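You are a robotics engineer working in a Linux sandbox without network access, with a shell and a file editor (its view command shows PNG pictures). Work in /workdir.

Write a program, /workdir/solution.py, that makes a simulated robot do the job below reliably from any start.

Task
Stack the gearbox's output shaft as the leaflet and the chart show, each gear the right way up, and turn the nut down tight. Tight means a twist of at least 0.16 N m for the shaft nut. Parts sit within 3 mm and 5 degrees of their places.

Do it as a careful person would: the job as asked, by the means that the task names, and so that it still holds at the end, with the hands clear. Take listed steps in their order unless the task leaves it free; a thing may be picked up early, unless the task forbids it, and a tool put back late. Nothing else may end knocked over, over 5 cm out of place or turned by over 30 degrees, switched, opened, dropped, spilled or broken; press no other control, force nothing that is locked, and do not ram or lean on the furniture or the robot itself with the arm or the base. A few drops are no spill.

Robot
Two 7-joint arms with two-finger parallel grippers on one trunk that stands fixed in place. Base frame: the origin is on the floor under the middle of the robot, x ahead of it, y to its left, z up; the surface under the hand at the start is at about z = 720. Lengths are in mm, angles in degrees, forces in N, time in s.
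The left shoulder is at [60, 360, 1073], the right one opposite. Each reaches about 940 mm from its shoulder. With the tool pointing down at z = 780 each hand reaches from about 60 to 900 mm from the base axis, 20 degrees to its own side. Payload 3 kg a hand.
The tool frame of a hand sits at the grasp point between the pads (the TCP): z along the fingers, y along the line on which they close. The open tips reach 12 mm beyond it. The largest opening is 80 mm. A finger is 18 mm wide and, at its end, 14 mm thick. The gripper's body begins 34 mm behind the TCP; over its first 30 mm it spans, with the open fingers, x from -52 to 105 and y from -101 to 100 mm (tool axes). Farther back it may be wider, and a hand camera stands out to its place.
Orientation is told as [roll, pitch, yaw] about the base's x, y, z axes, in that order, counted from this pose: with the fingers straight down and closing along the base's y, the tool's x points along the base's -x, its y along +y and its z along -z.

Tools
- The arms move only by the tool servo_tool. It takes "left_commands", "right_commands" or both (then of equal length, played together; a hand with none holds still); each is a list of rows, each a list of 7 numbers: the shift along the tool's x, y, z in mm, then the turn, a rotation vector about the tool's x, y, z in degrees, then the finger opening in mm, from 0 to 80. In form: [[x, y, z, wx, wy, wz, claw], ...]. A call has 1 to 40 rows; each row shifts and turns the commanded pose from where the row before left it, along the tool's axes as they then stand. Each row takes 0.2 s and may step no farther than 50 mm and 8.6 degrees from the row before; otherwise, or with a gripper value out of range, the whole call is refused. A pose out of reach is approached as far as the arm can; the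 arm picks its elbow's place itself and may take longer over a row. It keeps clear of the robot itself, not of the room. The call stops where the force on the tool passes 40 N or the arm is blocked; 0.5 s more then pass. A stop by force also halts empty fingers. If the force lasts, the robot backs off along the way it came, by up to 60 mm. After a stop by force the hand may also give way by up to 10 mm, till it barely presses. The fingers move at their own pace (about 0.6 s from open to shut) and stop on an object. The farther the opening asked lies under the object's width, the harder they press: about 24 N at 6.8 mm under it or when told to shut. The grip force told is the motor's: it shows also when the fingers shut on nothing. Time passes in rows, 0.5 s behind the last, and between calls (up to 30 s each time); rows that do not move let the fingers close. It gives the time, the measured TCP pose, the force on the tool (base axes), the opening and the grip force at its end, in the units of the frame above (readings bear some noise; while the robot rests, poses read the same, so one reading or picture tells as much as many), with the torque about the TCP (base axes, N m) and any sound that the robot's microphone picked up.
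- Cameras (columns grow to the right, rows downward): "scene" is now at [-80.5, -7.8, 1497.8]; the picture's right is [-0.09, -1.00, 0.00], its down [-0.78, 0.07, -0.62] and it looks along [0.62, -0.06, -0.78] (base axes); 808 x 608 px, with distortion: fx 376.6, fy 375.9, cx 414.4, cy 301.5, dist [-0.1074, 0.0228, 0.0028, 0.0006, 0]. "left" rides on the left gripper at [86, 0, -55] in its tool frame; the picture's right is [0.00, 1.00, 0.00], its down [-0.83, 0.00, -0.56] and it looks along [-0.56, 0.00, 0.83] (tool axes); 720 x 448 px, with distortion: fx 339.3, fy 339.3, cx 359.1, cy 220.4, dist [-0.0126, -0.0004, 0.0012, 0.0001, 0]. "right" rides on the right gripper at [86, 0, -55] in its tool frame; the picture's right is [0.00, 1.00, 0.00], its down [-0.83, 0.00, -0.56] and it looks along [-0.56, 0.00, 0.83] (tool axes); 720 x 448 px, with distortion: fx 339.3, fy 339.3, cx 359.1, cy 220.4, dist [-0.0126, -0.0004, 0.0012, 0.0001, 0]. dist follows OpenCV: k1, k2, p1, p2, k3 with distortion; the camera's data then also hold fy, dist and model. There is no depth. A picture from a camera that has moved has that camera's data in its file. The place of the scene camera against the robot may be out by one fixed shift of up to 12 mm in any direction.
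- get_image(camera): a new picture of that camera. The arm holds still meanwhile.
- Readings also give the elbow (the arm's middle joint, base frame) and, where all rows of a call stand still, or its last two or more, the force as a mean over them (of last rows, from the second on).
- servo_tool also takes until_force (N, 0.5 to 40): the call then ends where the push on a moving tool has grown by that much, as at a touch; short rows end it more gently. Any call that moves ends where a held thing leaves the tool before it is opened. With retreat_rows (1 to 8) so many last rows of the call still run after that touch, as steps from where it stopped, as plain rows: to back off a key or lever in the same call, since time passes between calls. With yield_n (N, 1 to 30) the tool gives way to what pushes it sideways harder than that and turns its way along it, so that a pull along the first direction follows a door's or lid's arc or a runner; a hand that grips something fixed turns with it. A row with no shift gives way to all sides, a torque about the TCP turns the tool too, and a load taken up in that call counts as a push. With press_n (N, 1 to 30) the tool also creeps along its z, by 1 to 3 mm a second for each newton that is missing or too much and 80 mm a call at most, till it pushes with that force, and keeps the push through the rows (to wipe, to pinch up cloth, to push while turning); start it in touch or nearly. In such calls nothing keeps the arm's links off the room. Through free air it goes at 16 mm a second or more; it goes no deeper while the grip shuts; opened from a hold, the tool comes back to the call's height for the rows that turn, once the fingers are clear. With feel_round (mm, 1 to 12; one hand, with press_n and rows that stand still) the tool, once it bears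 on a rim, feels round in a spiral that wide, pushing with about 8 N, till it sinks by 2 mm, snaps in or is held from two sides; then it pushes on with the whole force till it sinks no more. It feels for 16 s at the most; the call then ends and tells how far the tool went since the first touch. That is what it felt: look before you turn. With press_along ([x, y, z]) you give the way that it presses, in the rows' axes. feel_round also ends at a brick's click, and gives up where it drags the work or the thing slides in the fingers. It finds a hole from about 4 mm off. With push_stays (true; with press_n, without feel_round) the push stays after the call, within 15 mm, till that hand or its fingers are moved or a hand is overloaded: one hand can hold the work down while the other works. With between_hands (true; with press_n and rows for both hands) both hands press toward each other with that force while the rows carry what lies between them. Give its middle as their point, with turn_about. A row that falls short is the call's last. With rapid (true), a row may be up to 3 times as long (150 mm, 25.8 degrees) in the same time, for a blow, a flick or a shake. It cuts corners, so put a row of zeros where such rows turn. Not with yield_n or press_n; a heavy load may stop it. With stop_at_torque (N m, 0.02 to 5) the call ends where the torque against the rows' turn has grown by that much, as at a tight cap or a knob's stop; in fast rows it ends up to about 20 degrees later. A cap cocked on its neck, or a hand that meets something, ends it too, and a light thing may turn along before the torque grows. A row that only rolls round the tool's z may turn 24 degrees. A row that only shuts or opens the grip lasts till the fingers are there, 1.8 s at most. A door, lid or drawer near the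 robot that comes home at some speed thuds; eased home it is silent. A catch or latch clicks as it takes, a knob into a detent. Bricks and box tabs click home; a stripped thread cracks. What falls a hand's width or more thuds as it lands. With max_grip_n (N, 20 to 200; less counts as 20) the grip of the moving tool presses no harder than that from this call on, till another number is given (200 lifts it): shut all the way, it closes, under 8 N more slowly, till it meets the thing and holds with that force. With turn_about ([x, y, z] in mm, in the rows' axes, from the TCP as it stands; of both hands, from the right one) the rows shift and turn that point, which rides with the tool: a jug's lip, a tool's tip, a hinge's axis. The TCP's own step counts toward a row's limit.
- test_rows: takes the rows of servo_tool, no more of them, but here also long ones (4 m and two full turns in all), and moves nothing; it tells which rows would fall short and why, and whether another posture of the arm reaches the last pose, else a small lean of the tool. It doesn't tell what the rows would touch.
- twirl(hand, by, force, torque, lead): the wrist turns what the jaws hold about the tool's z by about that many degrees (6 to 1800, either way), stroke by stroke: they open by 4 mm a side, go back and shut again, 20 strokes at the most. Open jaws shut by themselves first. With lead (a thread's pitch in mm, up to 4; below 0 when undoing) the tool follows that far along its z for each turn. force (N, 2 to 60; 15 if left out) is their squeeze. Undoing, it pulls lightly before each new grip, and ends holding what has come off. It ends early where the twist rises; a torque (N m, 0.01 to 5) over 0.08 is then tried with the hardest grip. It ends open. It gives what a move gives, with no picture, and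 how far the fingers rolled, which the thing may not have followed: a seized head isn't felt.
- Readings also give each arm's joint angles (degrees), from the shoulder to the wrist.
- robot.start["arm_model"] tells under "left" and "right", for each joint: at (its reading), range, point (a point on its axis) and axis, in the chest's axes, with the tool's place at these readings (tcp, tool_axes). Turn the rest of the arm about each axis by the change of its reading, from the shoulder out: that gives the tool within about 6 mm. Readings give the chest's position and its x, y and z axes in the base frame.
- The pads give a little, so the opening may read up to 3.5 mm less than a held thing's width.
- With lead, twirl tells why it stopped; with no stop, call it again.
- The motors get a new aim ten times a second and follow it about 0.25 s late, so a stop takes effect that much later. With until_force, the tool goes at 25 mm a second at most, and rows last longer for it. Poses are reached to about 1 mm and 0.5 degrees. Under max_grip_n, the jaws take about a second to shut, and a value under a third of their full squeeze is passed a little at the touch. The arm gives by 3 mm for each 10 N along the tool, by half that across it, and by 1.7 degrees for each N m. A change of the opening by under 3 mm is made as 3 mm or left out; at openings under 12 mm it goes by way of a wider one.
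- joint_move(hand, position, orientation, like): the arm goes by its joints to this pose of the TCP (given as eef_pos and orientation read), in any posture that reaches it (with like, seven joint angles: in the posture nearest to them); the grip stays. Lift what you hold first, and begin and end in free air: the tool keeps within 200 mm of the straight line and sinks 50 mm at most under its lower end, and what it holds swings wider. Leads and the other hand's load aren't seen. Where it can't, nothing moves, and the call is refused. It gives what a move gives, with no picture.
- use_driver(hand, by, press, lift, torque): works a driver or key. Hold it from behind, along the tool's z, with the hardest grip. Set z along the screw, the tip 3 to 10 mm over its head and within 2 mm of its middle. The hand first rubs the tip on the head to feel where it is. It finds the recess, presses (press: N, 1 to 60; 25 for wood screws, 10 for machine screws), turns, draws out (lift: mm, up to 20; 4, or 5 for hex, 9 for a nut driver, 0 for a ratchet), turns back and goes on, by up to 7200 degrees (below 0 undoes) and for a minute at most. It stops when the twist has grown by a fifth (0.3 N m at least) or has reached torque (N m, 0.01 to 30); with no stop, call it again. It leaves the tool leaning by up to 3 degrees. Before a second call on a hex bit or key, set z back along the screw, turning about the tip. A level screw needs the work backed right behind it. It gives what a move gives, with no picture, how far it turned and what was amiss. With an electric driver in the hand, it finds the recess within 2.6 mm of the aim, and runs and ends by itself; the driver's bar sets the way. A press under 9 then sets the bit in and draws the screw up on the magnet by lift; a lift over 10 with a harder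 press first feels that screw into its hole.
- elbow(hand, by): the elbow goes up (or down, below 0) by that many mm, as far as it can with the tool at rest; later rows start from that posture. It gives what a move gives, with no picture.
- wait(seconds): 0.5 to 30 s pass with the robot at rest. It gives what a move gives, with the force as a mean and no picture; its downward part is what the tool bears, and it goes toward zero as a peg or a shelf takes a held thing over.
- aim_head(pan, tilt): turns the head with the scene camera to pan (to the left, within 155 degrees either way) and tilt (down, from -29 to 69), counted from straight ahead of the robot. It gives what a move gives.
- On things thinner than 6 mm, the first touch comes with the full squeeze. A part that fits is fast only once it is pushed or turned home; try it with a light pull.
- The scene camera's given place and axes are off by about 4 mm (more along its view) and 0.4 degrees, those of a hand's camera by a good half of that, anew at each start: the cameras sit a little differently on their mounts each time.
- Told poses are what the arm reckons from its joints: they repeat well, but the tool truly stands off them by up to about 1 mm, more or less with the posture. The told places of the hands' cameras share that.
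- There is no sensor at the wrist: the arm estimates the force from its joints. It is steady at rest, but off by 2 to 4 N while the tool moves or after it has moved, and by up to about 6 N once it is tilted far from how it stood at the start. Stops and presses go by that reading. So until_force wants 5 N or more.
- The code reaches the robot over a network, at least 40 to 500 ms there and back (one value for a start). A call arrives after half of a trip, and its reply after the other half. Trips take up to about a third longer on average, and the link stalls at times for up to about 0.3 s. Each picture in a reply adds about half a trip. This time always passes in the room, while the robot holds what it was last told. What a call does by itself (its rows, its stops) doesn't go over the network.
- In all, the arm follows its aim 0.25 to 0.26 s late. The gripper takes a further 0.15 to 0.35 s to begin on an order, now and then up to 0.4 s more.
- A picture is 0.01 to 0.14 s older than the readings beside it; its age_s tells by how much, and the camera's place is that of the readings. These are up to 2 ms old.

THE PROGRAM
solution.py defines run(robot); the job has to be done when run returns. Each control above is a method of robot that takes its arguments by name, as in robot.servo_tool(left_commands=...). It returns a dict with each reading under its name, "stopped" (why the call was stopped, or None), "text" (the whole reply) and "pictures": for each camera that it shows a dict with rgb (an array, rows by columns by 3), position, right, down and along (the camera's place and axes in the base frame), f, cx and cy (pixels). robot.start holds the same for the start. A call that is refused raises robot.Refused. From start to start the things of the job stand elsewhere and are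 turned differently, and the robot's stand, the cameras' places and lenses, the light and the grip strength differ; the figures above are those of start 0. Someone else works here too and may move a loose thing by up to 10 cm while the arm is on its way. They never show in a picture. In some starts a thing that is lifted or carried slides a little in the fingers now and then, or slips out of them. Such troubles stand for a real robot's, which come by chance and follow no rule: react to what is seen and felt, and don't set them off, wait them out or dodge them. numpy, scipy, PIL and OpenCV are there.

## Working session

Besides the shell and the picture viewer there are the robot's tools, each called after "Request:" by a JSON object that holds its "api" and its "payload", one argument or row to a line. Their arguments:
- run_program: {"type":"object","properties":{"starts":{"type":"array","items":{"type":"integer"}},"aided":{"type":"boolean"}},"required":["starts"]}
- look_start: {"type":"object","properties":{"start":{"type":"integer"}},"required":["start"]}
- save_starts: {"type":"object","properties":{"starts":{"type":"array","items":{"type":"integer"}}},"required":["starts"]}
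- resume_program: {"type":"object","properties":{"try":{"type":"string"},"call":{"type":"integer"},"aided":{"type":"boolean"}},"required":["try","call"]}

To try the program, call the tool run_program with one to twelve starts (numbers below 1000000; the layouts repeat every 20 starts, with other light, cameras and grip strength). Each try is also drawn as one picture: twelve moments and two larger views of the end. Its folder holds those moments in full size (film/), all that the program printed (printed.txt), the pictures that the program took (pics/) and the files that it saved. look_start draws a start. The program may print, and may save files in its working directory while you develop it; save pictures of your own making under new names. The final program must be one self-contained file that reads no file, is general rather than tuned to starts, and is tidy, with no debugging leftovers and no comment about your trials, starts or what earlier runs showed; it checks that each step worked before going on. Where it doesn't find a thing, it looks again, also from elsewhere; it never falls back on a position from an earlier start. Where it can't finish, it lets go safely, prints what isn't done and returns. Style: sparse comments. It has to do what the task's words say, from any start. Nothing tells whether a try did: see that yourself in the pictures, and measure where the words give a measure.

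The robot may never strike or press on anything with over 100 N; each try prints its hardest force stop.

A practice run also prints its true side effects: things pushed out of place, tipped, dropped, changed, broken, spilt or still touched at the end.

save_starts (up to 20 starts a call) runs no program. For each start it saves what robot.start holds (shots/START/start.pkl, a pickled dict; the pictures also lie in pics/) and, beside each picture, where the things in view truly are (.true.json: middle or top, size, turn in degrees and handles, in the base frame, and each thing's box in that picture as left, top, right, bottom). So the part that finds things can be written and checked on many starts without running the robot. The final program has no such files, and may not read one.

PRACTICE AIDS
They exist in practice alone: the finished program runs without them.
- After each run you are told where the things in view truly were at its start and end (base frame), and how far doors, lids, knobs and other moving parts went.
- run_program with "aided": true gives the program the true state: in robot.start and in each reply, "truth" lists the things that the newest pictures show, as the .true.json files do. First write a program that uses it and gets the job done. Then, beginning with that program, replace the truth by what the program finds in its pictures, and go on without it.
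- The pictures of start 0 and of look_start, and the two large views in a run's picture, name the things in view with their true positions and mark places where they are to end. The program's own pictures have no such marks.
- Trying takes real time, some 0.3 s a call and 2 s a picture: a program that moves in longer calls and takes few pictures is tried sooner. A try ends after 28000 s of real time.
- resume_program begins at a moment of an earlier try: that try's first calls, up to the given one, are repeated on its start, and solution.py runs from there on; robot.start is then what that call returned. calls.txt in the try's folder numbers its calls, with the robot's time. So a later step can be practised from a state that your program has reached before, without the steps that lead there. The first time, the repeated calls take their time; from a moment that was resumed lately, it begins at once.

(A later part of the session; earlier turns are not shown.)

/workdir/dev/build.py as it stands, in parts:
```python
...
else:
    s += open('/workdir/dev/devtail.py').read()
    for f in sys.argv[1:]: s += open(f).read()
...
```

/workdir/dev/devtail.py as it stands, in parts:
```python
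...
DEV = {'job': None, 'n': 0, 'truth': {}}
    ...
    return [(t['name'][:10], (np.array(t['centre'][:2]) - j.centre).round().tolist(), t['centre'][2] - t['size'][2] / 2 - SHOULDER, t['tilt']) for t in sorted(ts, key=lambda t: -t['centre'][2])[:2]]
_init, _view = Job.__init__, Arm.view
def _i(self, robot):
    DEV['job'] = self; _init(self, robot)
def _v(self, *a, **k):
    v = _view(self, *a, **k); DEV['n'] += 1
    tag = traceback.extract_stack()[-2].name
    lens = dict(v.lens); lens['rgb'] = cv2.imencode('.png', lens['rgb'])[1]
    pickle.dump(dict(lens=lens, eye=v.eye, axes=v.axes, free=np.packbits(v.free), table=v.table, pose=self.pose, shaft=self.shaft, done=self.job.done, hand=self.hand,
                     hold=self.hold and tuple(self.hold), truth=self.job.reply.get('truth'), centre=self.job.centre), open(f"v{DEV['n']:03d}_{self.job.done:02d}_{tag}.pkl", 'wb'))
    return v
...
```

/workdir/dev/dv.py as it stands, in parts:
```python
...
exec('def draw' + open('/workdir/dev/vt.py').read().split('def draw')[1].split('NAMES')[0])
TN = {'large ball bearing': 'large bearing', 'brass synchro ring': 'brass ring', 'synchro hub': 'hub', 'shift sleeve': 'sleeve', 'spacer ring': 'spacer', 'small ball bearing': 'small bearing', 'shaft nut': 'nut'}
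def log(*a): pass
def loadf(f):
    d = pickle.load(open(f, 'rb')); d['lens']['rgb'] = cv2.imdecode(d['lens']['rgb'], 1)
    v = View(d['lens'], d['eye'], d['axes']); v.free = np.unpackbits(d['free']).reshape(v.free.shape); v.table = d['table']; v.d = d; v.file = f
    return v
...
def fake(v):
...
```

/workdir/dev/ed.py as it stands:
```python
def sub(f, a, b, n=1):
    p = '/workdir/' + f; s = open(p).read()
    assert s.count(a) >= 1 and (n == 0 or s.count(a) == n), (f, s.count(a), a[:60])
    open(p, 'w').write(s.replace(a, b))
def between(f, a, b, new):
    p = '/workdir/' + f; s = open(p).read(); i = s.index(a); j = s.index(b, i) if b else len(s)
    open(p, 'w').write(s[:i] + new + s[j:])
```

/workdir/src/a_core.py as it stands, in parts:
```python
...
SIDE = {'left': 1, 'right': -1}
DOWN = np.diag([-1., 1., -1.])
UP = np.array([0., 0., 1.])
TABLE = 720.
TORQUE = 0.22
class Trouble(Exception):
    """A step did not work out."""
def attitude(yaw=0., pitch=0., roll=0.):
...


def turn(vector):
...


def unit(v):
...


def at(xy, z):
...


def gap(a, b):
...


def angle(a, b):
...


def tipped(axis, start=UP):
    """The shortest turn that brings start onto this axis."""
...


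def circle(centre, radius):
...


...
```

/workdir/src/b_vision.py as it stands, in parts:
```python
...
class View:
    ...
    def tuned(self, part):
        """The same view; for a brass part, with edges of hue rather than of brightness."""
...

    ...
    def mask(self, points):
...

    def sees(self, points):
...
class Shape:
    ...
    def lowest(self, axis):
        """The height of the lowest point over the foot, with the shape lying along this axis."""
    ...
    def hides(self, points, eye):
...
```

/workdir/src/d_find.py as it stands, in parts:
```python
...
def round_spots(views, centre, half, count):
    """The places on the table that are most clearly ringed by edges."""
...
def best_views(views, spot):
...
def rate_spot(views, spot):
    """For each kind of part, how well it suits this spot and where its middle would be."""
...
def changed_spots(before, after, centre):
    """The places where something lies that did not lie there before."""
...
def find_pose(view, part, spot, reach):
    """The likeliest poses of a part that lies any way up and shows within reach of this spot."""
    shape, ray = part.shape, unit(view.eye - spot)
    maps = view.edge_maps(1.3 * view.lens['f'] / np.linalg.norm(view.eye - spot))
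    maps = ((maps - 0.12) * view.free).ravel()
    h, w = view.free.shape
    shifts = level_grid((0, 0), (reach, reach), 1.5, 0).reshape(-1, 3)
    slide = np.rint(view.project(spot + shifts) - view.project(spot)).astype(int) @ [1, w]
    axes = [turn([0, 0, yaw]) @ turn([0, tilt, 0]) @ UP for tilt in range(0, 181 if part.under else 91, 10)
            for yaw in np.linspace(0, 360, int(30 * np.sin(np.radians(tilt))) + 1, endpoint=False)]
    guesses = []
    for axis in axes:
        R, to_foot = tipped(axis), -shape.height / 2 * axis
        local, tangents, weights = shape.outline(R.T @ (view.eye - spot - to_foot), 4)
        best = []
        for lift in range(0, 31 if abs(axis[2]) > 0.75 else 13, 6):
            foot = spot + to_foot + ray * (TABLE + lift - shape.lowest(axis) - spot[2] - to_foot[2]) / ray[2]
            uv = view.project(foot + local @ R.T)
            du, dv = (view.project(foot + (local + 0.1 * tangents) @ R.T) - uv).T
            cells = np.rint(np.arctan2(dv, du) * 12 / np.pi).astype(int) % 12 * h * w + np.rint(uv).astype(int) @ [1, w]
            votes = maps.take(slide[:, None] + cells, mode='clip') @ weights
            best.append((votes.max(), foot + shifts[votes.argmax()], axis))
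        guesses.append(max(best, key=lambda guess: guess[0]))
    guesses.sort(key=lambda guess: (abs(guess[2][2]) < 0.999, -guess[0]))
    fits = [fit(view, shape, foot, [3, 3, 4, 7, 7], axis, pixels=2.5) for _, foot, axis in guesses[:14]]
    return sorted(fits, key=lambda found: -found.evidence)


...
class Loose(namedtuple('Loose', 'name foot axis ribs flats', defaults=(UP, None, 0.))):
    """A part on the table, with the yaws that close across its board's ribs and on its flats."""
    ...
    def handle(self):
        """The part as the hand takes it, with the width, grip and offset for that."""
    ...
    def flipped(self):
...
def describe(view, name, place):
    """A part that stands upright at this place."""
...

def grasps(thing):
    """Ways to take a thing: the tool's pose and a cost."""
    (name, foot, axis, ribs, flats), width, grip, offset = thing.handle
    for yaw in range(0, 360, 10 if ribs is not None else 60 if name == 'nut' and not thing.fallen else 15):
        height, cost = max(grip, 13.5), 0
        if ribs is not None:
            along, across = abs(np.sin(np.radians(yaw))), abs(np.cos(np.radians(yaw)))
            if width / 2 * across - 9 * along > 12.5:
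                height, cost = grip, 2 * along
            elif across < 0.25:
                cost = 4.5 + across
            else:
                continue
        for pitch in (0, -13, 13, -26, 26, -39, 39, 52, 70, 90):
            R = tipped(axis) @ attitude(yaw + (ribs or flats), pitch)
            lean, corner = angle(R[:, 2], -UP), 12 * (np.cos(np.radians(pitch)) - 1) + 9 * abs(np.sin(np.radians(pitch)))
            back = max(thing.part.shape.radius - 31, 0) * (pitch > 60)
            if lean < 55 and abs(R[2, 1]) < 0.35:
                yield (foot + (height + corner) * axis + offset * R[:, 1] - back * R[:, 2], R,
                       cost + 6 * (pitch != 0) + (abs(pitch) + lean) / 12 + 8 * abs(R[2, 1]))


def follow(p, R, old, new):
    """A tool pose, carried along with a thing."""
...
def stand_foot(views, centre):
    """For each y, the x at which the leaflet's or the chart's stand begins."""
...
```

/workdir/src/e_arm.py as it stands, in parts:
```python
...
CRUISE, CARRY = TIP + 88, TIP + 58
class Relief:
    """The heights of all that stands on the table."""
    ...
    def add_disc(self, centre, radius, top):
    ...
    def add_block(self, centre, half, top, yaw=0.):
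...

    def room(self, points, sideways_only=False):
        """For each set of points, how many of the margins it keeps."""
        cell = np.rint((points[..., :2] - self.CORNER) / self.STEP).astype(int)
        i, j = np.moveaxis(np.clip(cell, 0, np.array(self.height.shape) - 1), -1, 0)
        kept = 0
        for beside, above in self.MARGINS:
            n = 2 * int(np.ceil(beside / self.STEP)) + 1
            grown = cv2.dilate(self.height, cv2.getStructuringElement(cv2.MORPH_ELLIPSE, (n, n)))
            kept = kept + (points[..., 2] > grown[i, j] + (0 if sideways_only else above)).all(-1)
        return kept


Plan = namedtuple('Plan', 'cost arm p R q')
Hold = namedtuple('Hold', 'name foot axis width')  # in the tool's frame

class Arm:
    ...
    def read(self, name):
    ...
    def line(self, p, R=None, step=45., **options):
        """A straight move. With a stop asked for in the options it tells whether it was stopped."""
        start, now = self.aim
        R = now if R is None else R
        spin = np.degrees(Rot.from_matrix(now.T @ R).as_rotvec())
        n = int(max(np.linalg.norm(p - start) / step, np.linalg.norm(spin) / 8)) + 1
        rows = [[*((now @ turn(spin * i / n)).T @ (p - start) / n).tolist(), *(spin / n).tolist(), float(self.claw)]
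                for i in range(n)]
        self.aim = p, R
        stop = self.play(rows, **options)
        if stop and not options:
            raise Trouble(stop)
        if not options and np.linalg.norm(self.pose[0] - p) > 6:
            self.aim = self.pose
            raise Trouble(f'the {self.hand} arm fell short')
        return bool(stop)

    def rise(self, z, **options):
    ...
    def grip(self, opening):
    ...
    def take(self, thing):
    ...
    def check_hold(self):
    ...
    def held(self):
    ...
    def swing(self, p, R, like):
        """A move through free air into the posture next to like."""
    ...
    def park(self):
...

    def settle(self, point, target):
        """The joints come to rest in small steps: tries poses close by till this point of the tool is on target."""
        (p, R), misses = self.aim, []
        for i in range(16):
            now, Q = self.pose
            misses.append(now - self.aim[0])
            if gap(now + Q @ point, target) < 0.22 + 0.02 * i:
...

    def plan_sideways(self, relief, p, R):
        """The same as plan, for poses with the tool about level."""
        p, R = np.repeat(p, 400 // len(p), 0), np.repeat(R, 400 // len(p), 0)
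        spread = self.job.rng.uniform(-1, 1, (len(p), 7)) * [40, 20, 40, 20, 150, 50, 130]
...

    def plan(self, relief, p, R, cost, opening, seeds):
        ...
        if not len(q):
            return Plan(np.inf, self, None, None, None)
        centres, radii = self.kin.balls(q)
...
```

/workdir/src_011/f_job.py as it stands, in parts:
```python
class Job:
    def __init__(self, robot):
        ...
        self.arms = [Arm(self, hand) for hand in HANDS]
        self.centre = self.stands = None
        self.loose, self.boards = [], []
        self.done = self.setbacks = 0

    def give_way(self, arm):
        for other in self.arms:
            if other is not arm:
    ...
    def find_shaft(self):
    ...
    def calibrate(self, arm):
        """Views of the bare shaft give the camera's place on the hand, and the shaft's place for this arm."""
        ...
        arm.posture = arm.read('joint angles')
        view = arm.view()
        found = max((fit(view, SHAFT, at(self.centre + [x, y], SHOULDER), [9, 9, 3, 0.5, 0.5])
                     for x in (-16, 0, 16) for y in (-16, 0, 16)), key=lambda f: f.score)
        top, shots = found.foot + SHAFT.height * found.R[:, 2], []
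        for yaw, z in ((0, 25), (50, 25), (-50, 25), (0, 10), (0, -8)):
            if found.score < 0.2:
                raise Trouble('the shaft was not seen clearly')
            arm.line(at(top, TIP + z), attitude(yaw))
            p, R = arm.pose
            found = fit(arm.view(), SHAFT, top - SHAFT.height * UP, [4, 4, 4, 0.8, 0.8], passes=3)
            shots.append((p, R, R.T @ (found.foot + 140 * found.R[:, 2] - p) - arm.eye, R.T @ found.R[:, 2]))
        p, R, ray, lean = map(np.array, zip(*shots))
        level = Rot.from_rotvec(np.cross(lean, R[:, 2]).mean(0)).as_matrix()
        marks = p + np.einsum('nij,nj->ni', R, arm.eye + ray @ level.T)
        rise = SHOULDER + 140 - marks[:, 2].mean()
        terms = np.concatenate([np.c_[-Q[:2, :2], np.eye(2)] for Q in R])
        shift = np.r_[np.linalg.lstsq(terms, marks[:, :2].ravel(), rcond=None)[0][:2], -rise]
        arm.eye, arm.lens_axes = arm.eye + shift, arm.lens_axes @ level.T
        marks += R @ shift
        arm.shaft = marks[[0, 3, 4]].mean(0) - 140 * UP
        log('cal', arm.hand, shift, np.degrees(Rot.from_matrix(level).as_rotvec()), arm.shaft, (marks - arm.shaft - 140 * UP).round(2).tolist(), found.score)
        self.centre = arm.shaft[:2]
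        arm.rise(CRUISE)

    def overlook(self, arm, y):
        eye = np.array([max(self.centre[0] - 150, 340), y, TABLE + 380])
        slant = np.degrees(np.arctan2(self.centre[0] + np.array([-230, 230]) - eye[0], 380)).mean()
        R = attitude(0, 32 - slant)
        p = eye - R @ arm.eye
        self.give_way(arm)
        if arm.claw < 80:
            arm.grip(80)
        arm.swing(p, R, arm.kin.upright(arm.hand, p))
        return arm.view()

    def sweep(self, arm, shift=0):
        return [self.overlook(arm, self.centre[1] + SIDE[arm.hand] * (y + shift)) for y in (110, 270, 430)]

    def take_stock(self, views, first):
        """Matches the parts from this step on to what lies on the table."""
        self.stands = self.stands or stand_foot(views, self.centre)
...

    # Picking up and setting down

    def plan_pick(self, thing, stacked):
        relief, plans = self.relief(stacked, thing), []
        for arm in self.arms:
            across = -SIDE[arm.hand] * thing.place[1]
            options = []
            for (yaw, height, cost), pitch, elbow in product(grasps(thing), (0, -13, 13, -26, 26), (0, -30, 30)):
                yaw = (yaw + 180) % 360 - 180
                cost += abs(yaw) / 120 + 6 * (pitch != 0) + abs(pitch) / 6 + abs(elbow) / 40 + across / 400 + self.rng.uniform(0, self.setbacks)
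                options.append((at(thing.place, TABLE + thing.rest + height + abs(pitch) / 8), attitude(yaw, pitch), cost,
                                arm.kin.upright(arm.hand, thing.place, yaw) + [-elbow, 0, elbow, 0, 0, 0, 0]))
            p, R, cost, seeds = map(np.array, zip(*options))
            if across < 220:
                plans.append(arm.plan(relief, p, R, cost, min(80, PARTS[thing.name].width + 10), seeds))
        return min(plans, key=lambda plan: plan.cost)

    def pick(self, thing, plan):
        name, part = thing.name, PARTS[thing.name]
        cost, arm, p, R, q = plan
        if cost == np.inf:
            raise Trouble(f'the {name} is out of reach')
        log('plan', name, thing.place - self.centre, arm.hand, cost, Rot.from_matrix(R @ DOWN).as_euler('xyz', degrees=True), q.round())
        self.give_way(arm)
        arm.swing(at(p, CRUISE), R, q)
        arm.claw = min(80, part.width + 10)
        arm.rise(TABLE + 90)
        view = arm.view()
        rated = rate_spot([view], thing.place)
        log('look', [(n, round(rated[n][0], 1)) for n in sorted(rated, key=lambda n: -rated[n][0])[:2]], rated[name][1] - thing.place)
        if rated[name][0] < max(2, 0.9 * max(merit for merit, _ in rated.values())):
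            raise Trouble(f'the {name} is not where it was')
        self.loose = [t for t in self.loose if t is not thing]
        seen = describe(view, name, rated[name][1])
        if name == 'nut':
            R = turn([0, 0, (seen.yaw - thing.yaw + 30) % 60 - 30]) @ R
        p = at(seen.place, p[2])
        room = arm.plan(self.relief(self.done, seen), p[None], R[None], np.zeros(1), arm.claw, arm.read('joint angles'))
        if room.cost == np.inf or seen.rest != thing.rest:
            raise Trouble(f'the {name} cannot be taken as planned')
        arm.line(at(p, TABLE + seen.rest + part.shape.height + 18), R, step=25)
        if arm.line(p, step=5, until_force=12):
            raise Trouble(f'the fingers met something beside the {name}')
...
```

```bash
cd /workdir && cat > /tmp/e.py <<'EOF'
exec(open('/workdir/dev/ed.py').read())
f='src/e_arm.py'
sub(f, '''        if stop and not options:
''', '''        if stop and 'blocked' in stop and step > 10 and np.linalg.norm(self.read('force')) < 12:
            return self.line(p, R, 10, **options)
        if stop and not options:
''')
f='src/f_job.py'
sub(f, '''        self.centre = self.stands = None
''', '''        self.centre = self.stands = self.first_views = None
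''')
sub(f, '''        self.done = self.setbacks = 0
''', '''        self.done = self.setbacks = 0
        self.upset = False  # something may have fallen or been knocked
        self.threader = None  # the arm that has put the current part onto the shaft
''')
sub(f, 'found.R[:, 2]', 'found.axis', 0)
between(f, '''        return arm.view()

    def sweep''', '    # Picking up', '''        view = arm.view()
        for name, seat in STACK[:self.done]:
            shape = PARTS[name].shape
            view.mask(np.concatenate([circle(arm.shaft + (seat + z) * UP, r + 2) for r, z in shape.outer]))
        return view

    def sweep(self, arm, shift=0):
        return [self.overlook(arm, self.centre[1] + SIDE[arm.hand] * (y + shift)) for y in (110, 270, 430)]

    def before_stands(self, spots):
        return [spot for spot in spots if spot[0] < np.interp(spot[1], *self.stands)]

    def take_stock(self, views):
        """Matches the parts that are still to come to what stands on the table."""
        names = [name for name, _ in STACK[self.done:]]
        spots = [spot for spot in self.before_stands(round_spots(views, self.centre, (260, 680), 34))
                 if (abs(spot - self.centre) > [40, 55]).any()]
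        rated = [rate_spot(views, spot) for spot in spots[:len(names) + 6]]
        merits = np.array([[r[name][0] for r in rated] for name in names]).reshape(len(names), -1)
        self.loose = []
        for i, j in zip(*linear_sum_assignment(-merits)):
            if merits[i, j] > 2:
                place = rated[j][names[i]][1]
                self.loose.append(describe(best_views(views, place)[0], names[i], place))
        self.boards = self.boards or [thing for thing in self.loose if thing.ribs is not None]
        log('stock', len(self.loose), len(names), merits.max(1).round(1))

    def missing(self, name):
        return sum(n == name for n, _ in STACK[self.done:]) > sum(thing.name == name for thing in self.loose)

    def search(self, name):
        """Looks the table over again, also for a part that has fallen and lies any way up."""
        views = [view for arm in self.arms for view in self.sweep(arm, (0, 0, 0, 55, -55)[self.setbacks % 5])]
        self.take_stock(views)
        if self.missing(name) or self.setbacks % 2 == 0:
            others = [thing for thing in self.loose if thing.name != name or self.missing(name)]
            finds = [recognise(best_views(views, spot), name, spot, 24)
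                     for spot in self.before_stands(changed_spots(self.first_views, views, self.centre))[:6]]
            log('finds', [(round(e), t.middle.round().tolist(), round(angle(t.axis, UP))) for e, t in finds])
            finds = [(evidence * (0.3 if any(np.linalg.norm(t.middle - thing.middle) < 8 for t in others) else 1), thing)
                     for evidence, thing in finds]
            evidence, thing = max(finds, key=lambda find: find[0], default=(0, None))
            if evidence > 15:
                self.loose = [thing] + [t for t in self.loose if t.name != name or gap(t.middle, thing.middle) > 25]

    def relief(self, stacked, without=None):
        """The table with so many parts on the shaft; with None, the shaft is left out."""
        relief = Relief(self.stands)
        relief.add_block(self.centre, (50, 69), TABLE + 14)
        relief.add_block(self.centre, (25, 48), SHOULDER - 3)
        if stacked is not None:
            for r, z in SHAFT.outer:
                relief.add_disc(self.centre, r + 1, SHOULDER + z)
            for name, seat in STACK[:stacked]:
                for r, z in PARTS[name].shape.outer:
                    relief.add_disc(self.centre, r + 2, SHOULDER + seat + z)
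        for thing in self.loose:
            shape = thing.part.shape
            if not without or np.linalg.norm(thing.middle - without.middle) > 1:
                relief.add_disc(thing.middle, shape.radius + 2, thing.foot[2] - shape.lowest(-thing.axis))
        for thing in [] if without and without.ribs is not None else self.boards:
            relief.add_block(thing.foot, (55, 28), thing.foot[2], thing.ribs)
        if without and without.fallen:
            relief.cap(without.middle, without.part.shape.radius + 30, without.middle[2] - without.part.shape.height / 2)
        return relief

''')
between(f, '    def plan_pick', None, '''    def plan_pick(self, thing, stacked):
        relief, plans = self.relief(stacked, thing), [NO_PLAN]
        ways = list(grasps(thing))
        for arm in self.arms:
            across = -SIDE[arm.hand] * thing.foot[1]
            if ways and across < 220:
                p, R, cost = map(np.array, zip(*ways))
                plans.append(arm.plan_from_above(relief, p, R, cost + across / 400, min(80, thing.handle[1] + 10)))
        return min(plans, key=lambda plan: plan.cost)

    def inspect(self, view, thing):
        """The thing as it shows from close by."""
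        if self.upset:
            evidence, seen = recognise([view], thing.name, thing.middle, 15)
            log('pose', evidence, seen.middle, seen.axis, seen.fallen, truly(self, thing))
            if seen.fallen and evidence > 15:
                alike = seen.part.under or seen.axis[2] > 0.35 or seen.axis @ thing.axis > 0
                return seen if alike else seen.flipped()
        rated = rate_spot([view], thing.middle[:2])
        log('look', [(n, round(rated[n][0], 1)) for n in sorted(rated, key=lambda n: -rated[n][0])[:2]], rated[thing.name][1] - thing.foot[:2])
        merit, place = rated[thing.name]
        if merit < max(1.5, 0.9 * max(other for other, _ in rated.values())):
            raise Trouble(f'the {thing.name} is not where it was')
        return describe(view, thing.name, place)

    def approach(self, thing, plan):
        """Brings a hand over the thing, and plans anew where a close look calls for it."""
        for _ in range(3):
            cost, arm, p, R, q = plan
            if cost == np.inf:
                break
            log('plan', thing.name, thing.middle[:2] - self.centre, arm.hand, cost, Rot.from_matrix(R @ DOWN).as_euler('xyz', degrees=True).round(), q.round())
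            self.give_way(arm)
            arm.swing(at(p, CRUISE), R, q)
            arm.claw = min(80, thing.handle[1] + 10)
            arm.rise(max(TABLE + 90, p[2] + 55))
            seen = self.inspect(arm.view(), thing)
            self.loose = [seen] + [t for t in self.loose if np.linalg.norm(t.middle - thing.middle) > 1]
            if angle(seen.axis, thing.axis) < 15 and (seen.ribs is None) == (thing.ribs is None):
                p, R = follow(p, R, thing, seen)
                if arm.plan(self.relief(self.done, seen), p[None], R[None], 0, arm.claw, arm.read('joint angles')).cost < cost + 6:
                    return seen, arm, p, R
            arm.rise(CRUISE)
            thing, plan = seen, self.plan_pick(seen, self.done)
        raise Trouble(f'the {thing.name} is out of reach')

    def pick(self, thing, plan):
        thing, arm, p, R = self.approach(thing, plan)
        shape, out = thing.part.shape, unit(UP - R[2, 1] * R[:, 1])
        arm.line(p + (shape.height + 18 - thing.handle[2] + shape.radius * np.hypot(*thing.axis[:2])) * out, R, step=25)
        if thing.fallen:
            seen = refit(arm.view(), thing)
            (p, R), thing = follow(p, R, thing, seen), seen
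            log('refit', seen.middle, seen.axis)
        # A washer that doesn't lie across ribs is taken with the fingertips down on what it lies on.
        skim = shape.height < 5 and (p - thing.foot) @ thing.axis > 12
        arm.line(p + 2 * skim * out, R, step=5, until_force=12)
        if (arm.pose[0] - p) @ out > 4:
            raise Trouble(f'the fingers met something beside the {thing.name}')
        if skim:
            arm.line(p - 5 * out, step=1, until_force=5)
        arm.take(thing)
        self.loose.pop(0)
        arm.line(p + 30 * out, step=15)
        arm.rise(CARRY)
        return arm

    def fetch(self, name):
        things = [thing for thing in self.loose if thing.name == name]
        things += [thing.flipped() for thing in things if abs(thing.axis[2]) < 0.35 and not thing.part.under]
        for thing in sorted(things, key=lambda t: (not t.fallen, gap(t.foot, self.centre))):
            plan = self.plan_pick(thing, self.done)
            if plan.cost < np.inf:
                return self.pick(thing, plan)
        raise Trouble(f'the {name} is out of reach' if things else f'no {name} was found')

    def set_aside(self, arm):
        """Sets the held part down flat where there is room all round."""
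        name, foot, axis, width = arm.hold
        relief, face = self.relief(self.done), 1 if axis[2] < 0.5 else -1
        x, y = np.moveaxis(relief.grid - self.centre, -1, 0)
        merit = np.minimum(cv2.distanceTransform((relief.height <= TABLE).astype(np.uint8), cv2.DIST_L2, 5) * relief.STEP, 80)
        merit -= 0.03 * np.hypot(x, y) + 0.3 * np.maximum(abs(relief.grid[..., 0] - 520) - 130, 0)
        merit[(abs(x) > 140) | (abs(y) > 450) | (np.hypot(x, y) < 175) | (SIDE[arm.hand] * relief.grid[..., 1] < -100)] = -1e3
        # The hand leans by 55 degrees at most; from there a part that was taken on edge tips flat by itself.
        lean = Rot.from_matrix(tipped(UP, face * DOWN @ axis)).as_rotvec(degrees=True)
        ways = []
        for _ in range(5):
            spot, cost = relief.grid[np.unravel_index(merit.argmax(), merit.shape)], -merit.max() / 4
            merit[np.linalg.norm(relief.grid - spot, axis=2) < 70] = -1e3
            for yaw in range(0, 360, 30):
                R = turn([0, 0, yaw]) @ turn(lean / max(1, np.linalg.norm(lean) / 55)) @ DOWN
                ways.append((at(spot, TABLE - PARTS[name].shape.lowest(R @ axis)) - R @ foot + 3 * UP, R, cost))
        cost, _, p, R, q = arm.plan_from_above(relief, *map(np.array, zip(*ways)), min(80, width + 10))
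        if cost == np.inf:
            raise Trouble(f'there is no room to set the {name} down')
        log('aside', name, p[:2] - self.centre, cost, lean.round(), q.round())
        arm.swing(at(p, CARRY), R, q)
        arm.line(p + 14 * UP, step=35)
        arm.line(p - 9 * UP, step=2, until_force=7)
        self.loose.append(Loose(name, at(arm.held().middle, TABLE - PARTS[name].shape.lowest(face * UP) * (face < 0)), face * UP))
        arm.grip(width + 10)
        arm.rise(CRUISE)

    def turn_over(self, giver):
        """Passes a part that is held upside down to the other hand, which takes it by its top."""
        taker = next(arm for arm in self.arms if arm is not giver)
        meet = np.array([450., 0., TIP + 200])
        for arm, apart in ((giver, 0), (taker, 180)):
            R = attitude(90 * SIDE[arm.hand], 90) @ turn([0, 0, 45])
            cost, _, p, R, q = arm.plan_sideways(self.relief(self.done), [meet - apart * R[:, 2]], [R])
            if cost == np.inf:
                raise Trouble('the hands cannot meet')
            log('meet', arm.hand, cost, q.round())
            arm.swing(p, R, q)
        thing = giver.held()
        taker.claw = thing.part.width + 12
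        taker.line(thing.foot + (thing.part.grip + 30) * thing.axis, step=25)
        giver.check_hold()
        thing = refit(taker.view(), thing)
        log('passed', thing.foot - giver.held().foot, thing.axis)
        p, R = thing.foot + thing.part.grip * thing.axis, tipped(-thing.axis, R[:, 2]) @ R
        taker.line(p + 14 * thing.axis, R, step=10)
        taker.line(p, step=2, until_force=7)
        taker.take(thing)
        giver.grip(giver.hold.width + 10)
        for arm in (giver, taker):
            arm.line(arm.aim[0] - 90 * arm.aim[1][:, 2], step=20)
        giver.park()
        return taker

    def bring(self, name):
        """Ends with the part held straight and the right way up."""
        for _ in range(4):
            arm = self.fetch(name)
            if angle(arm.hold.axis, UP) < 8:
                arm = self.turn_over(arm)
            if angle(arm.hold.axis, -UP) < 8:
                return arm
            self.set_aside(arm)
        raise Trouble(f'the {name} cannot be held straight')

    def clear_ahead(self):
        """Moves away the parts that the growing stack would put out of reach."""
        waiting = sorted(self.loose, key=lambda t: gap(t.foot, self.centre))
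        for step, (name, _) in enumerate(STACK):
            thing = next((t for t in waiting if t.name == name), None)
            waiting = [t for t in waiting if t is not thing]
            if thing and thing.ribs is None and gap(thing.foot, self.centre) < 170:
                now = self.plan_pick(thing, 0)
                if self.plan_pick(thing, step).cost > now.cost + 4:
                    self.set_aside(self.pick(thing, now))

    # Putting on

    def hidden(self, view, shaft):
        """A test for the points that the shaft and the top of the stack hide."""
        solids = [(SHAFT, 0)] + [(PARTS[name].shape, seat) for name, seat in STACK[:self.done][-3:]]
        return lambda points: np.any([shape.hides(points - shaft - (z - 0.7) * UP, view.eye - shaft - (z - 0.7) * UP)
                                      for shape, z in solids], 0)

    def measure_hold(self, arm, span, tilts):
        arm.check_hold()
        thing, view, (p, R) = arm.held(), arm.view(), arm.pose
        guesses = [turn(tilt * R[:, 1]) for tilt in tilts]
        fits = [fit(view, thing.part.shape, p + Q @ (thing.foot - p), span, Q @ thing.axis, self.hidden(view, arm.shaft), 3)
                for Q in guesses]
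        found = max(fits, key=lambda f: f.score - angle(f.axis, thing.axis) / 500)
        log('hold', R.T @ (found.foot - thing.foot), (R.T @ found.axis)[:2] * 57.3, np.array([f.score for f in fits]))
        arm.hold = arm.hold._replace(foot=R.T @ (found.foot - p), axis=R.T @ found.axis)

    def thread(self, arm, name, seat):
        """Lowers the held part over the shaft as far as the hand can go."""
        def pose(z):
            R = tipped(UP, DOWN @ arm.hold.axis) @ DOWN if angle(arm.hold.axis, -UP) > 1 else DOWN
            p = at(arm.shaft, z) - R @ arm.hold.foot
            return at(p, max(p[2], TIP - 29.5, SHOULDER + seat + 13.5)), R

        bore = PARTS[name].shape.bore
        end, step, force = {'nut': (SHAFT.height - 8, 1.5, 6), 'small bearing': (seat + 4, 3, 10)}.get(name, (seat + 1.5, 5, 10))
        arm.swing(at(arm.shaft, CARRY), DOWN, arm.posture)
        for attempt in range(4):
            arm.line(*pose(TIP + 14))
            self.measure_hold(arm, [5, 2, 6, 2, 6], (0, -11, 11, -22, 22))
            if angle(arm.hold.axis, -UP) > 12:
                raise Trouble(f'the {name} hangs askew in the fingers')
            if bore < 12 or attempt:
                arm.line(*pose(TIP + 2))
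                arm.settle(arm.hold.foot, arm.shaft + self.rng.normal(0, 0.3 * attempt, 3))
            else:
                arm.line(*pose(TIP + 5))
            touched = arm.line(*pose(SHOULDER + end), step=step, until_force=force)
            log('lowered', self.reply['stopped'], arm.held().foot - arm.shaft, arm.read('force'))
            if arm.held().foot[2] < TIP - (3.5 if name == 'nut' else 6):
                self.threader = arm
                if not touched and bore > 15:
                    self.measure_hold(arm, [3, 1, 4, 1, 4], [0])
                    arm.settle(arm.hold.foot, arm.shaft)
                return
        raise Trouble(f'the {name} does not go over the shaft')

    def locate(self, view, shaft):
        """Where on the shaft the current part is, and whether that is its seat."""
        name, seat = STACK[self.done]
        shape, hidden, goal = PARTS[name].shape, self.hidden(view, shaft), shaft + seat * UP
        view = view.tuned(PARTS[name])
        play, tilt = min(shape.bore - 12, 7) if shape.bore > 16 else 2, 15 if shape.height < 14 else 8
        fits = [fit(view, shape, shaft + z * UP, [play, play, 7, tilt, tilt], hidden=hidden)
                for z in np.arange(seat + 4, 186, 12)]
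        home = fit(view, shape, goal, [1, 1, 2, 1, 1], hidden=hidden)
        found = max([f for f in fits if f.evidence > 0.25 * home.evidence] + [home],
                    key=lambda f: f.score * (1.4 if f.foot[2] > goal[2] + 40 else 1.07 if f is home else 1))
        # The distance from the camera is known less well than the rest.
        off, ray = found.foot - goal + shape.height * (found.axis - UP), unit(view.eye - goal - shape.height * UP)
        log('scan', np.array([max(f.score for f in fits), home.score]), round(found.evidence), found.foot - goal, off @ ray, np.linalg.norm(np.cross(off, ray)), angle(found.axis, UP))
        return found, abs(off @ ray - 0.5) < 4.5 and np.linalg.norm(np.cross(off, ray)) < 2 and angle(found.axis, UP) < 4

    def push(self, arm, end):
        """Pushes straight down to end, or till the force is firm."""
        rest = arm.read('force')[2]
        for _ in range(60):
            p, force = arm.pose[0], arm.read('force')[2] - rest
            if force > 30 or p[2] < end[2] - 3:
                break
            if arm.line(arm.aim[0] + at(0.5 * (end - p), -np.clip((33 - force) / 2.5, 1, 8)), step=3, until_force=40):
                break
        log('pushed', arm.pose[0] - end, arm.read('force'), near(self))
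        arm.line(arm.pose[0] + 10 * UP, step=10)

    def come_sideways(self, z):
        """A plan to point a hand at the shaft from the side where it has most room down to height z."""
        R = np.array([attitude(yaw, 75) for yaw in range(0, 360, 10)])
        p = at(self.centre, z) - 8 * unit(R[:, :, 2] * [1, 1, 0])
        return min((arm.plan_sideways(self.relief(None), p, R) for arm in self.arms), key=lambda plan: plan.cost)

    def seat_sideways(self, name, seat):
        """Presses a tight part home, or brings a loose one that lies askew onto the shaft's axis."""
        part = PARTS[name]
        on_top, beside = part.shape.height + 11.8, max(part.grip, 14.5)
        cost, arm, _, R, q = self.come_sideways(SHOULDER + seat + (on_top if part.shape.bore < 16 else beside))
        if cost == np.inf:
            raise Trouble('the shaft cannot be reached from the side')
        log('side', arm.hand, cost, Rot.from_matrix(R @ DOWN).as_euler('xyz', degrees=True).round(), q.round())
        back, shaft = -unit(R[:, 2] * [1, 1, 0]), arm.shaft
        self.give_way(arm)
        arm.swing(at(shaft, CRUISE + 50) + 60 * back, R, q)
        for attempt, shift in enumerate((0, -2, 2, -4, 4, None)):
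            arm.claw = 80
            arm.line(at(shaft, max(TIP - 45, SHOULDER + seat + on_top + 20)) + 60 * back, step=30)
            view = arm.view()
            bare = fit(view, SHAFT, shaft, [4, 4, 3, 0.7, 0.7], hidden=lambda points: points[:, 2] < SHOULDER + seat + 50, passes=3)
            if seat < 100:
                shaft = bare.foot + 130 * (bare.axis - UP)
            found, seated = self.locate(view, shaft)
            log('SIDE', name, seated, near(self))
            if seated and attempt or shift is None:
                break
            if part.shape.bore < 16 or attempt in (2, 4):
                # A wedged part is pushed at its high side.
                high = 0 if part.seal else -0.5 * part.shape.radius * unit(found.axis * [1, 1, 0]) @ back
                end = at(shaft, SHOULDER + seat if part.seal else max(found.foot[2] - 10, SHOULDER + seat))
                end += on_top * UP + (9.3 + shift + high) * back
                arm.rise(max(arm.aim[0][2], found.foot[2] + on_top + 11))
                arm.line(at(end, found.foot[2] + on_top + 11), step=20)
                arm.grip(2 * part.shape.bore + (8 if part.seal else 3))
                self.push(arm, end)
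            else:
                middle = found.foot + part.shape.height / 2 * (found.axis - UP)
                arm.line(middle + 4 * back + (part.shape.height + 22) * UP, step=20)
                arm.line(middle + 4 * back + beside * UP, step=4, until_force=8)
                point = R.T @ (middle - arm.pose[0]) * [1, 0, 1]
                arm.grip(0)
                for _ in range(2):
                    p, Q = arm.pose
                    arm.line(arm.aim[0] + at(shaft - p - Q @ point, 1), step=1.5, until_force=15)
                log('nudged', arm.read('opening'), arm.read('force'), near(self))
                arm.grip(part.width + 10)
                arm.rise(arm.aim[0][2] + 25, step=15)
        arm.line(at(shaft, CRUISE + 50) + 60 * back)
        arm.park()
        if not seated:
            raise Trouble(f'the {name} does not go home')

    def nut_height(self, arm):
        view = arm.view()
        fits = [fit(view, PARTS['nut'].shape, at(arm.shaft, TIP - z), [0.5, 0.5, 4, 2, 2], hidden=self.hidden(view, arm.shaft))
                for z in (2, 8, 14)]
        foot = max(fits, key=lambda f: f.score).foot
        ray = view.eye - foot
        return foot[2] - ray[2] * (foot - arm.shaft)[:2] @ ray[:2] / (ray[:2] @ ray[:2])

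    def tighten(self, arm, seat):
        """Turns the nut down till it sits on its washer and a fresh grip turns it no further."""
        for _ in range(14):
            if not arm.hold:
                height = self.nut_height(arm)
                for _ in range(2):
                    arm.aim = arm.pose
                    arm.line(at(arm.shaft, height + 17), DOWN, step=5, until_force=8)
            self.reply = self.robot.twirl(hand=arm.hand, by=600, lead=1.5, torque=TORQUE)
            arm.aim, arm.claw, arm.hold = arm.pose, float(arm.read('opening')), None
            log('twirl', self.reply['stopped'], self.reply['fingers rolled'], self.reply['strokes'], arm.pose[0] - arm.shaft, arm.read('orientation'), self.nut_height(arm) - SHOULDER - seat)
            if 'torque' in (self.reply['stopped'] or '') and self.reply['fingers rolled'] < 65:
                if self.nut_height(arm) < SHOULDER + seat + 3:
                    return
                self.reply = self.robot.twirl(hand=arm.hand, by=-240, lead=-1.5, force=60)
                arm.aim = arm.pose
                arm.grip(42)
        raise Trouble('the nut does not get tight')

    def add(self, name, seat):
        if self.threader:
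            self.give_way(self.threader)
            self.threader.stand_over_shaft()
        else:
            self.thread(self.bring(name), name, seat)
        arm = self.threader
        if name == 'nut':
            self.tighten(arm, seat)
            arm.rise(CRUISE)
            return
        arm.grip(80)
        if name == 'small bearing':
            arm.line(at(arm.shaft, TIP + 14), DOWN)
            arm.grip(26)
            self.push(arm, arm.shaft + (seat + PARTS[name].shape.height + 12) * UP)
            arm.grip(80)
        seated = self.locate(arm.view(), arm.shaft)[1]
        log('SEAT', name, seated, near(self))
        arm.rise(CRUISE)
        if not seated:
            self.seat_sideways(name, seat)

    # Recovering

    def withdraw(self, arm):
        """Brings the hand up into free air, empty."""
        arm.aim = p, R = arm.pose
        lost = arm.hold and arm.read('opening') < arm.hold.width - 4.5
        if lost or not arm.hold or self.threader or p[2] < TABLE + 60:
            arm.grip(arm.read('opening') + 8)
        if p[2] < CRUISE - 10:
            if R[2, 2] > -0.5:
                arm.line(p + 10 * UP - max(60 - gap(p, self.centre), 0) * unit(R[:, 2] * [1, 1, 0]), step=15)
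            arm.rise(CRUISE, step=25)
        if arm.hold:
            self.give_way(arm)
            self.set_aside(arm)
        elif lost and not self.threader and gap(p, self.centre) < 45:
            arm.stand_over_shaft()
            if self.locate(arm.view(), arm.shaft)[0].score > 0.22:
                self.threader = arm
            arm.rise(CRUISE)

    def back_off(self):
        for _, arm in product(range(3), sorted(self.arms, key=lambda arm: bool(arm.hold))):
            try:
                self.withdraw(arm)
            except (Trouble, self.robot.Refused) as trouble:
                print(f'While backing off: {trouble}.')

    def persist(self, step, *arguments):
        """Tries a step till it works, with the hands emptied and raised after each setback."""
        for self.setbacks in range(8):
            try:
                return step(*arguments)
            except (Trouble, self.robot.Refused) as trouble:
                log('TROUBLE', trouble)
                self.upset, reason = True, str(trouble)
                self.back_off()
        raise Trouble(reason)

    def prepare(self):
        self.find_shaft()
        views = []
        for arm in self.arms:
            self.calibrate(arm)
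            views += self.sweep(arm)
        self.first_views, self.stands = views, stand_foot(views, self.centre)
        self.take_stock(views)

    def next_part(self, name, seat):
        if not self.threader and (self.setbacks or self.missing(name)):
            self.search(name)
        if not self.threader and not self.done and self.setbacks < 3:
            self.clear_ahead()
        self.add(name, seat)
        self.done, self.threader = self.done + 1, None


def run(robot):
    job = Job(robot)
    try:
        job.persist(job.prepare)
        for name, seat in STACK:
            job.persist(job.next_part, name, seat)
        job.persist(job.give_way, None)
    except Trouble as trouble:
        print(f'Stopped: {trouble}. Not done:', ', '.join(name for name, _ in STACK[job.done:]) or 'parking the arms')
''')
f='src/e_arm.py'
sub(f, "Hold = namedtuple", "NO_PLAN = Plan(np.inf, None, None, None, None)\nHold = namedtuple")
sub(f, "return Plan(np.inf, self, None, None, None)", "return NO_PLAN")
sub(f, '''    def room(self''', '''    def cap(self, centre, radius, top):
        """What a fallen part lies on is no higher than the part's underside."""
        near = np.linalg.norm(self.grid - centre[:2], axis=2) < radius
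        self.height[near & (self.height > top) & (self.height < top + 12)] = max(top, TABLE)

    def room(self''')
sub(f, '''    def settle(self''', '''    def stand_over_shaft(self):
        self.swing(at(self.shaft, CRUISE), DOWN, self.posture)
        self.grip(80)
        self.rise(TIP + 20, step=20)

    def settle(self''')
sub(f, '''    def plan_sideways(self''', '''    def plan_from_above(self, relief, p, R, cost, opening):
        yaws = np.degrees(np.arctan2(-R[:, 0, 1], R[:, 1, 1]))
        seeds = np.array([self.kin.upright(self.hand, point, yaw) for point, yaw in zip(p, yaws)])
        return min((self.plan(relief, p, R, cost + abs(yaws) / 120 + abs(elbow) / 40, opening, seeds + [-elbow, 0, elbow, 0, 0, 0, 0])
                    for elbow in (0, -30, 30)), key=lambda plan: plan.cost)

    def plan_sideways(self''')
sub(f, '''        """The same as plan, for poses with the tool about level."""\n''', '')
f='src/d_find.py'
sub(f, '''def grasps(thing):''', '''def recognise(views, name, spot, reach):
    """The evidence for a part that may have fallen near this spot, and how it lies."""
    shape, rated = PARTS[name].shape, []
    for found in find_pose(views[0], PARTS[name], spot, reach):
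        checks = [found] + [fit(view, shape, found.foot, [2, 2, 2, 3, 3], found.axis, passes=1, pixels=2.5) for view in views[1:]]
        tilt, lift = angle(found.axis, UP), found.foot[2] + shape.lowest(found.axis) - TABLE
        rated.append((np.mean([check.evidence for check in checks]) * (1.15 if min(tilt, 180 - tilt) < 5 else 1), tilt, lift, found))
    evidence, tilt, lift, found = max(rated, key=lambda r: r[0])
    thing = Loose(name, found.foot, found.axis)
    if tilt < 5:
        upright = describe(views[0], name, found.foot[:2])
        if abs(TABLE + lift - upright.foot[2]) < 4:
            return evidence, upright._replace(foot=at(found.foot, upright.foot[2]))
    return evidence, thing if tilt < 90 or thing.part.under else thing.flipped()


def refit(view, thing):
    found = fit(view, thing.part.shape, thing.foot, [4, 4, 4, 6, 6], thing.axis, passes=3)
    return thing._replace(foot=found.foot, axis=found.axis)


def grasps(thing):''')
sub(f, '''    fits = [fit(view, shape, foot, [3, 3, 4, 7, 7], axis, pixels=2.5) for _, foot, axis in guesses[:14]]
    return sorted(fits, key=lambda found: -found.evidence)
''', '''    return [fit(view, shape, foot, [3, 3, 4, 7, 7], axis, pixels=2.5) for _, foot, axis in guesses[:14]]
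''')
sub('dev/devtail.py', "_init, _view =", '''TN = {'large ball bearing': 'large bearing', 'brass synchro ring': 'brass ring', 'synchro hub': 'hub', 'shift sleeve': 'sleeve', 'spacer ring': 'spacer', 'small ball bearing': 'small bearing', 'shaft nut': 'nut'}
def truly(j, thing):
    ts = [t for t in DEV['truth'] or [] if TN.get(t['name'], t['name']) == thing.name]
    return [('true', t['centre'], t['tilt']) for t in sorted(ts, key=lambda t: gap(t['centre'], thing.foot))[:1]]
_init, _view =''')
sub('dev/devtail.py', "DEV['job'] = self; _init(self, robot)", '''DEV['job'] = self; _init(self, robot)
    get = robot.get_image
    def g(**k):
        r = get(**k); DEV['truth'] = r.get('truth'); return r
    robot.get_image = g''')
sub('dev/devtail.py', "truth=self.job.reply.get('truth')", "truth=self.job.reply.get('truth'), seen=DEV['truth']")
EOF
python3 /tmp/e.py && python3 dev/build.py && cat > dev/lo.py <<'EOF'
exec(open('/workdir/dev/dv.py').read())
L=[]
def log(*a): L[:] = a
fs = sorted(f for r in sys.argv[1:] for f in glob.glob(f'/workdir/runs/{r}_*/v*_add.pkl') + glob.glob(f'/workdir/runs/{r}_*/v*_seat_sideways.pkl'))
st={}
for f in fs:
    v = loadf(f); d = v.d; j = fake(v); name, seat = STACK[d['done']]
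    ts = [t for t in d['truth'] or [] if TN.get(t['name'], t['name']) == name and gap(t['centre'], j.centre) < 25]
    if not ts: continue
    t = max(ts, key=lambda t: t['centre'][2]); shaft = d['shaft']
    if 'side' in f and seat < 100:
        bare = fit(v, SHAFT, shaft, [4, 4, 3, 0.7, 0.7], hidden=lambda points: points[:, 2] < SHOULDER + seat + 50, passes=3)
        shaft = bare.foot + 130 * (bare.axis - UP)
    found, ok = j.locate(v, shaft); m = np.array(L[-3:])
    tz = t['centre'][2] - PARTS[name].shape.height / 2 - SHOULDER - seat
    txy = np.array(t['centre'][:2]) - np.round(j.centre / 5) * 5
    true = abs(tz) < 1.6 and min(t['tilt'], 180 - t['tilt']) < 3 and np.hypot(*txy) < 1.5
    if ok != true or (not true and tz < 30): print(f[14:], name, 'true', true, txy, f'{tz:.1f}', t['tilt'], 'mine', ok, m)
    if true:
        e = st.setdefault(d['done'], dict(m=[], s=[], a=[])); e['m'].append(m); e['s'].append(found[2:])
        if 'add' in f or d['done'] == 0:
            j.done += 1; g, ok2 = j.locate(v, shaft); st.setdefault(j.done, dict(m=[], s=[], a=[]))['a'].append((*g[2:], ok2))
for k in sorted(st):
    e = st[k]; m = np.array(e['m'] or [[0,0,0]])
    print(k, STACK[k][0][:10], 'along', m[:,0].min().round(1), m.max(0).round(1), 'present', np.min(e['s'] or [[0,0]], 0), 'absent', np.max(e['a'] or [[0,0,0]], 0))
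EOF
OMP_NUM_THREADS=1 python3 dev/lo.py 010 011 | tr -s ' '
```

```text
1370 lines
011_start13/v048_04_add.pkl brass ring true False [2. 0.] 3.9 10 mine False [ 4.85 3.47 10.57]
011_start13/v049_04_seat_sideways.pkl brass ring true False [2. 0.] 3.9 10 mine False [5.7 2.51 5.81]
011_start5/v048_06_add.pkl sleeve true False [0. 0.] 6.5 6 mine False [5.88 4.12 6.91]
011_start5/v049_06_seat_sideways.pkl sleeve true False [0. 0.] 6.5 6 mine False [6.63 2.52 5.87]
0 large bear along 0.7 [2.9 1.8 1.7] present [ 0.5 262.81] absent [0 0 0]
1 thrust was along -1.4 [0.6 1.7 2.6] present [ 0.39 88. ] absent [ 0.57 165.79 1. ]
2 needle bea along -2.0 [-0.3 0.9 1.9] present [ 0.27 34.8 ] absent [ 0.09 -3.03 0. ]
3 first gear along 1.4 [3.7 1.3 2.4] present [ 0.37 159.33] absent [0.33 4.27 0. ]
4 brass ring along -0.1 [4. 1.4 2.2] present [ 0.31 96.39] absent [ 0.12 -10.65 1. ]
5 hub along 0.8 [1.9 0.8 1.7] present [ 0.43 92.94] absent [ 0.35 46.77 0. ]
6 sleeve along 0.4 [0.7 1.4 2.1] present [ 0.35 212.06] absent [ 0.2 48.57 0. ]
7 brass ring along 0.5 [2.9 0.9 2. ] present [ 0.3 111.86] absent [ 0.08 -42.9 1. ]
8 needle bea along -0.7 [0. 1.2 2.2] present [ 0.24 34.23] absent [ 0.14 -1.49 0. ]
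9 second gea along 0.8 [1.7 1. 1. ] present [ 0.27 77.92] absent [0.17 7.43 0. ]
10 thrust was along 2.0 [2.2 0.6 0.9] present [ 0.27 62.58] absent [ 0.36 104.66 1. ]
11 third gear along 0.9 [2.5 0.4 2. ] present [ 0.23 41.17] absent [0.21 3.32 0. ]
12 spacer along 0.8 [0.9 0.5 0.7] present [ 0.42 88.49] absent [0.32 6.76 0. ]
13 fourth gea along -0.4 [0.7 0.5 0.5] present [ 0.24 45.53] absent [0.44 2.11 0. ]
14 small bear along 0.1 [0.9 0.4 0.2] present [ 0.5 221.51] absent [0.16 1.62 0. ]
15 nut washer along 1.2 [2.3 0.5 0.9] present [ 0.44 88.87] absent [ 0.42 52.09 0. ]
16 nut along 0 [0 0 0] present [0 0] absent [ 0.08 -14.87 1. ]
```

```bash
cd /workdir && cat > /tmp/e.py <<'EOF'
exec(open('/workdir/dev/ed.py').read())
f='src/f_job.py'
sub(f, '''        # The distance from the camera is known''', '''        top = np.array([circle(shape.height * UP, r) for r in np.arange(shape.inner[-1, 0], shape.outer[-1, 0], 0.5)])
        top = found.foot + top @ tipped(found.axis).T
        tints, shown = view.tints(top), view.sees(top) & ~hidden(top.reshape(-1, 3)).reshape(len(top), -1)
        coloured = (sum(tints[t] for t in ('brass', 'copper', 'red', 'blue')) * shown).sum(1) / np.maximum(shown.sum(1), 3)
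        log('colour', coloured.max())
        if found.evidence < 12 or (PARTS[name].metal == 'steel' and not PARTS[name].seal and coloured.max() > 1.5):
            return found, False
        # The distance from the camera is known''')
sub('dev/lo.py', "def log(*a): L[:] = a", "def log(*a):\n    global C\n    if a[0]=='colour': C=a[1]\n    else: L[:] = a")
sub('dev/lo.py', "append(found[2:])", "append((*found[2:], -C))"); sub('dev/lo.py', "(*g[2:], ok2)", "(*g[2:], -C)")
EOF
python3 /tmp/e.py; OMP_NUM_THREADS=1 python3 dev/lo.py 010 011 | tr -s ' ' | sed 's/along.*present/present/' | tail -17
```

```text
0 large bear present [ 0.5 262.81 -1. ] absent [0 0 0]
1 thrust was present [ 0.39 88. -0. ] absent [ 0.57 165.79 -1. ]
2 needle bea present [ 0.27 34.8 -0.42] absent [ 0.09 -3.03 -0. ]
3 first gear present [ 0.37 159.33 -0. ] absent [ 0.33 4.27 -0. ]
4 brass ring present [ 0.31 96.39 -0.98] absent [ 0.12 -10.65 -0. ]
5 hub present [ 0.43 92.94 -0. ] absent [ 0.35 46.77 -0.1 ]
6 sleeve present [ 0.35 212.06 -0. ] absent [ 0.2 48.57 -0. ]
7 brass ring present [ 0.3 111.86 -1. ] absent [ 0.08 -42.9 -0. ]
8 needle bea present [ 0.24 34.23 -0.27] absent [ 0.14 -1.49 -0.03]
9 second gea present [ 0.27 77.92 -0. ] absent [ 0.17 7.43 -0. ]
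10 thrust was present [ 0.27 62.58 -0. ] absent [ 0.36 104.66 -0.05]
11 third gear present [ 0.23 41.17 -0. ] absent [ 0.21 3.32 -0. ]
12 spacer present [ 0.42 88.49 -0. ] absent [ 0.32 6.76 -0. ]
13 fourth gea present [ 0.24 45.53 -0. ] absent [ 0.44 2.11 -0. ]
14 small bear present [ 0.5 221.51 -1. ] absent [ 0.16 1.62 -0. ]
15 nut washer present [ 0.44 88.87 -0. ] absent [ 0.42 52.09 -0.73]
16 nut present [0 0] absent [ 0.08 -14.87 -0. ]
```

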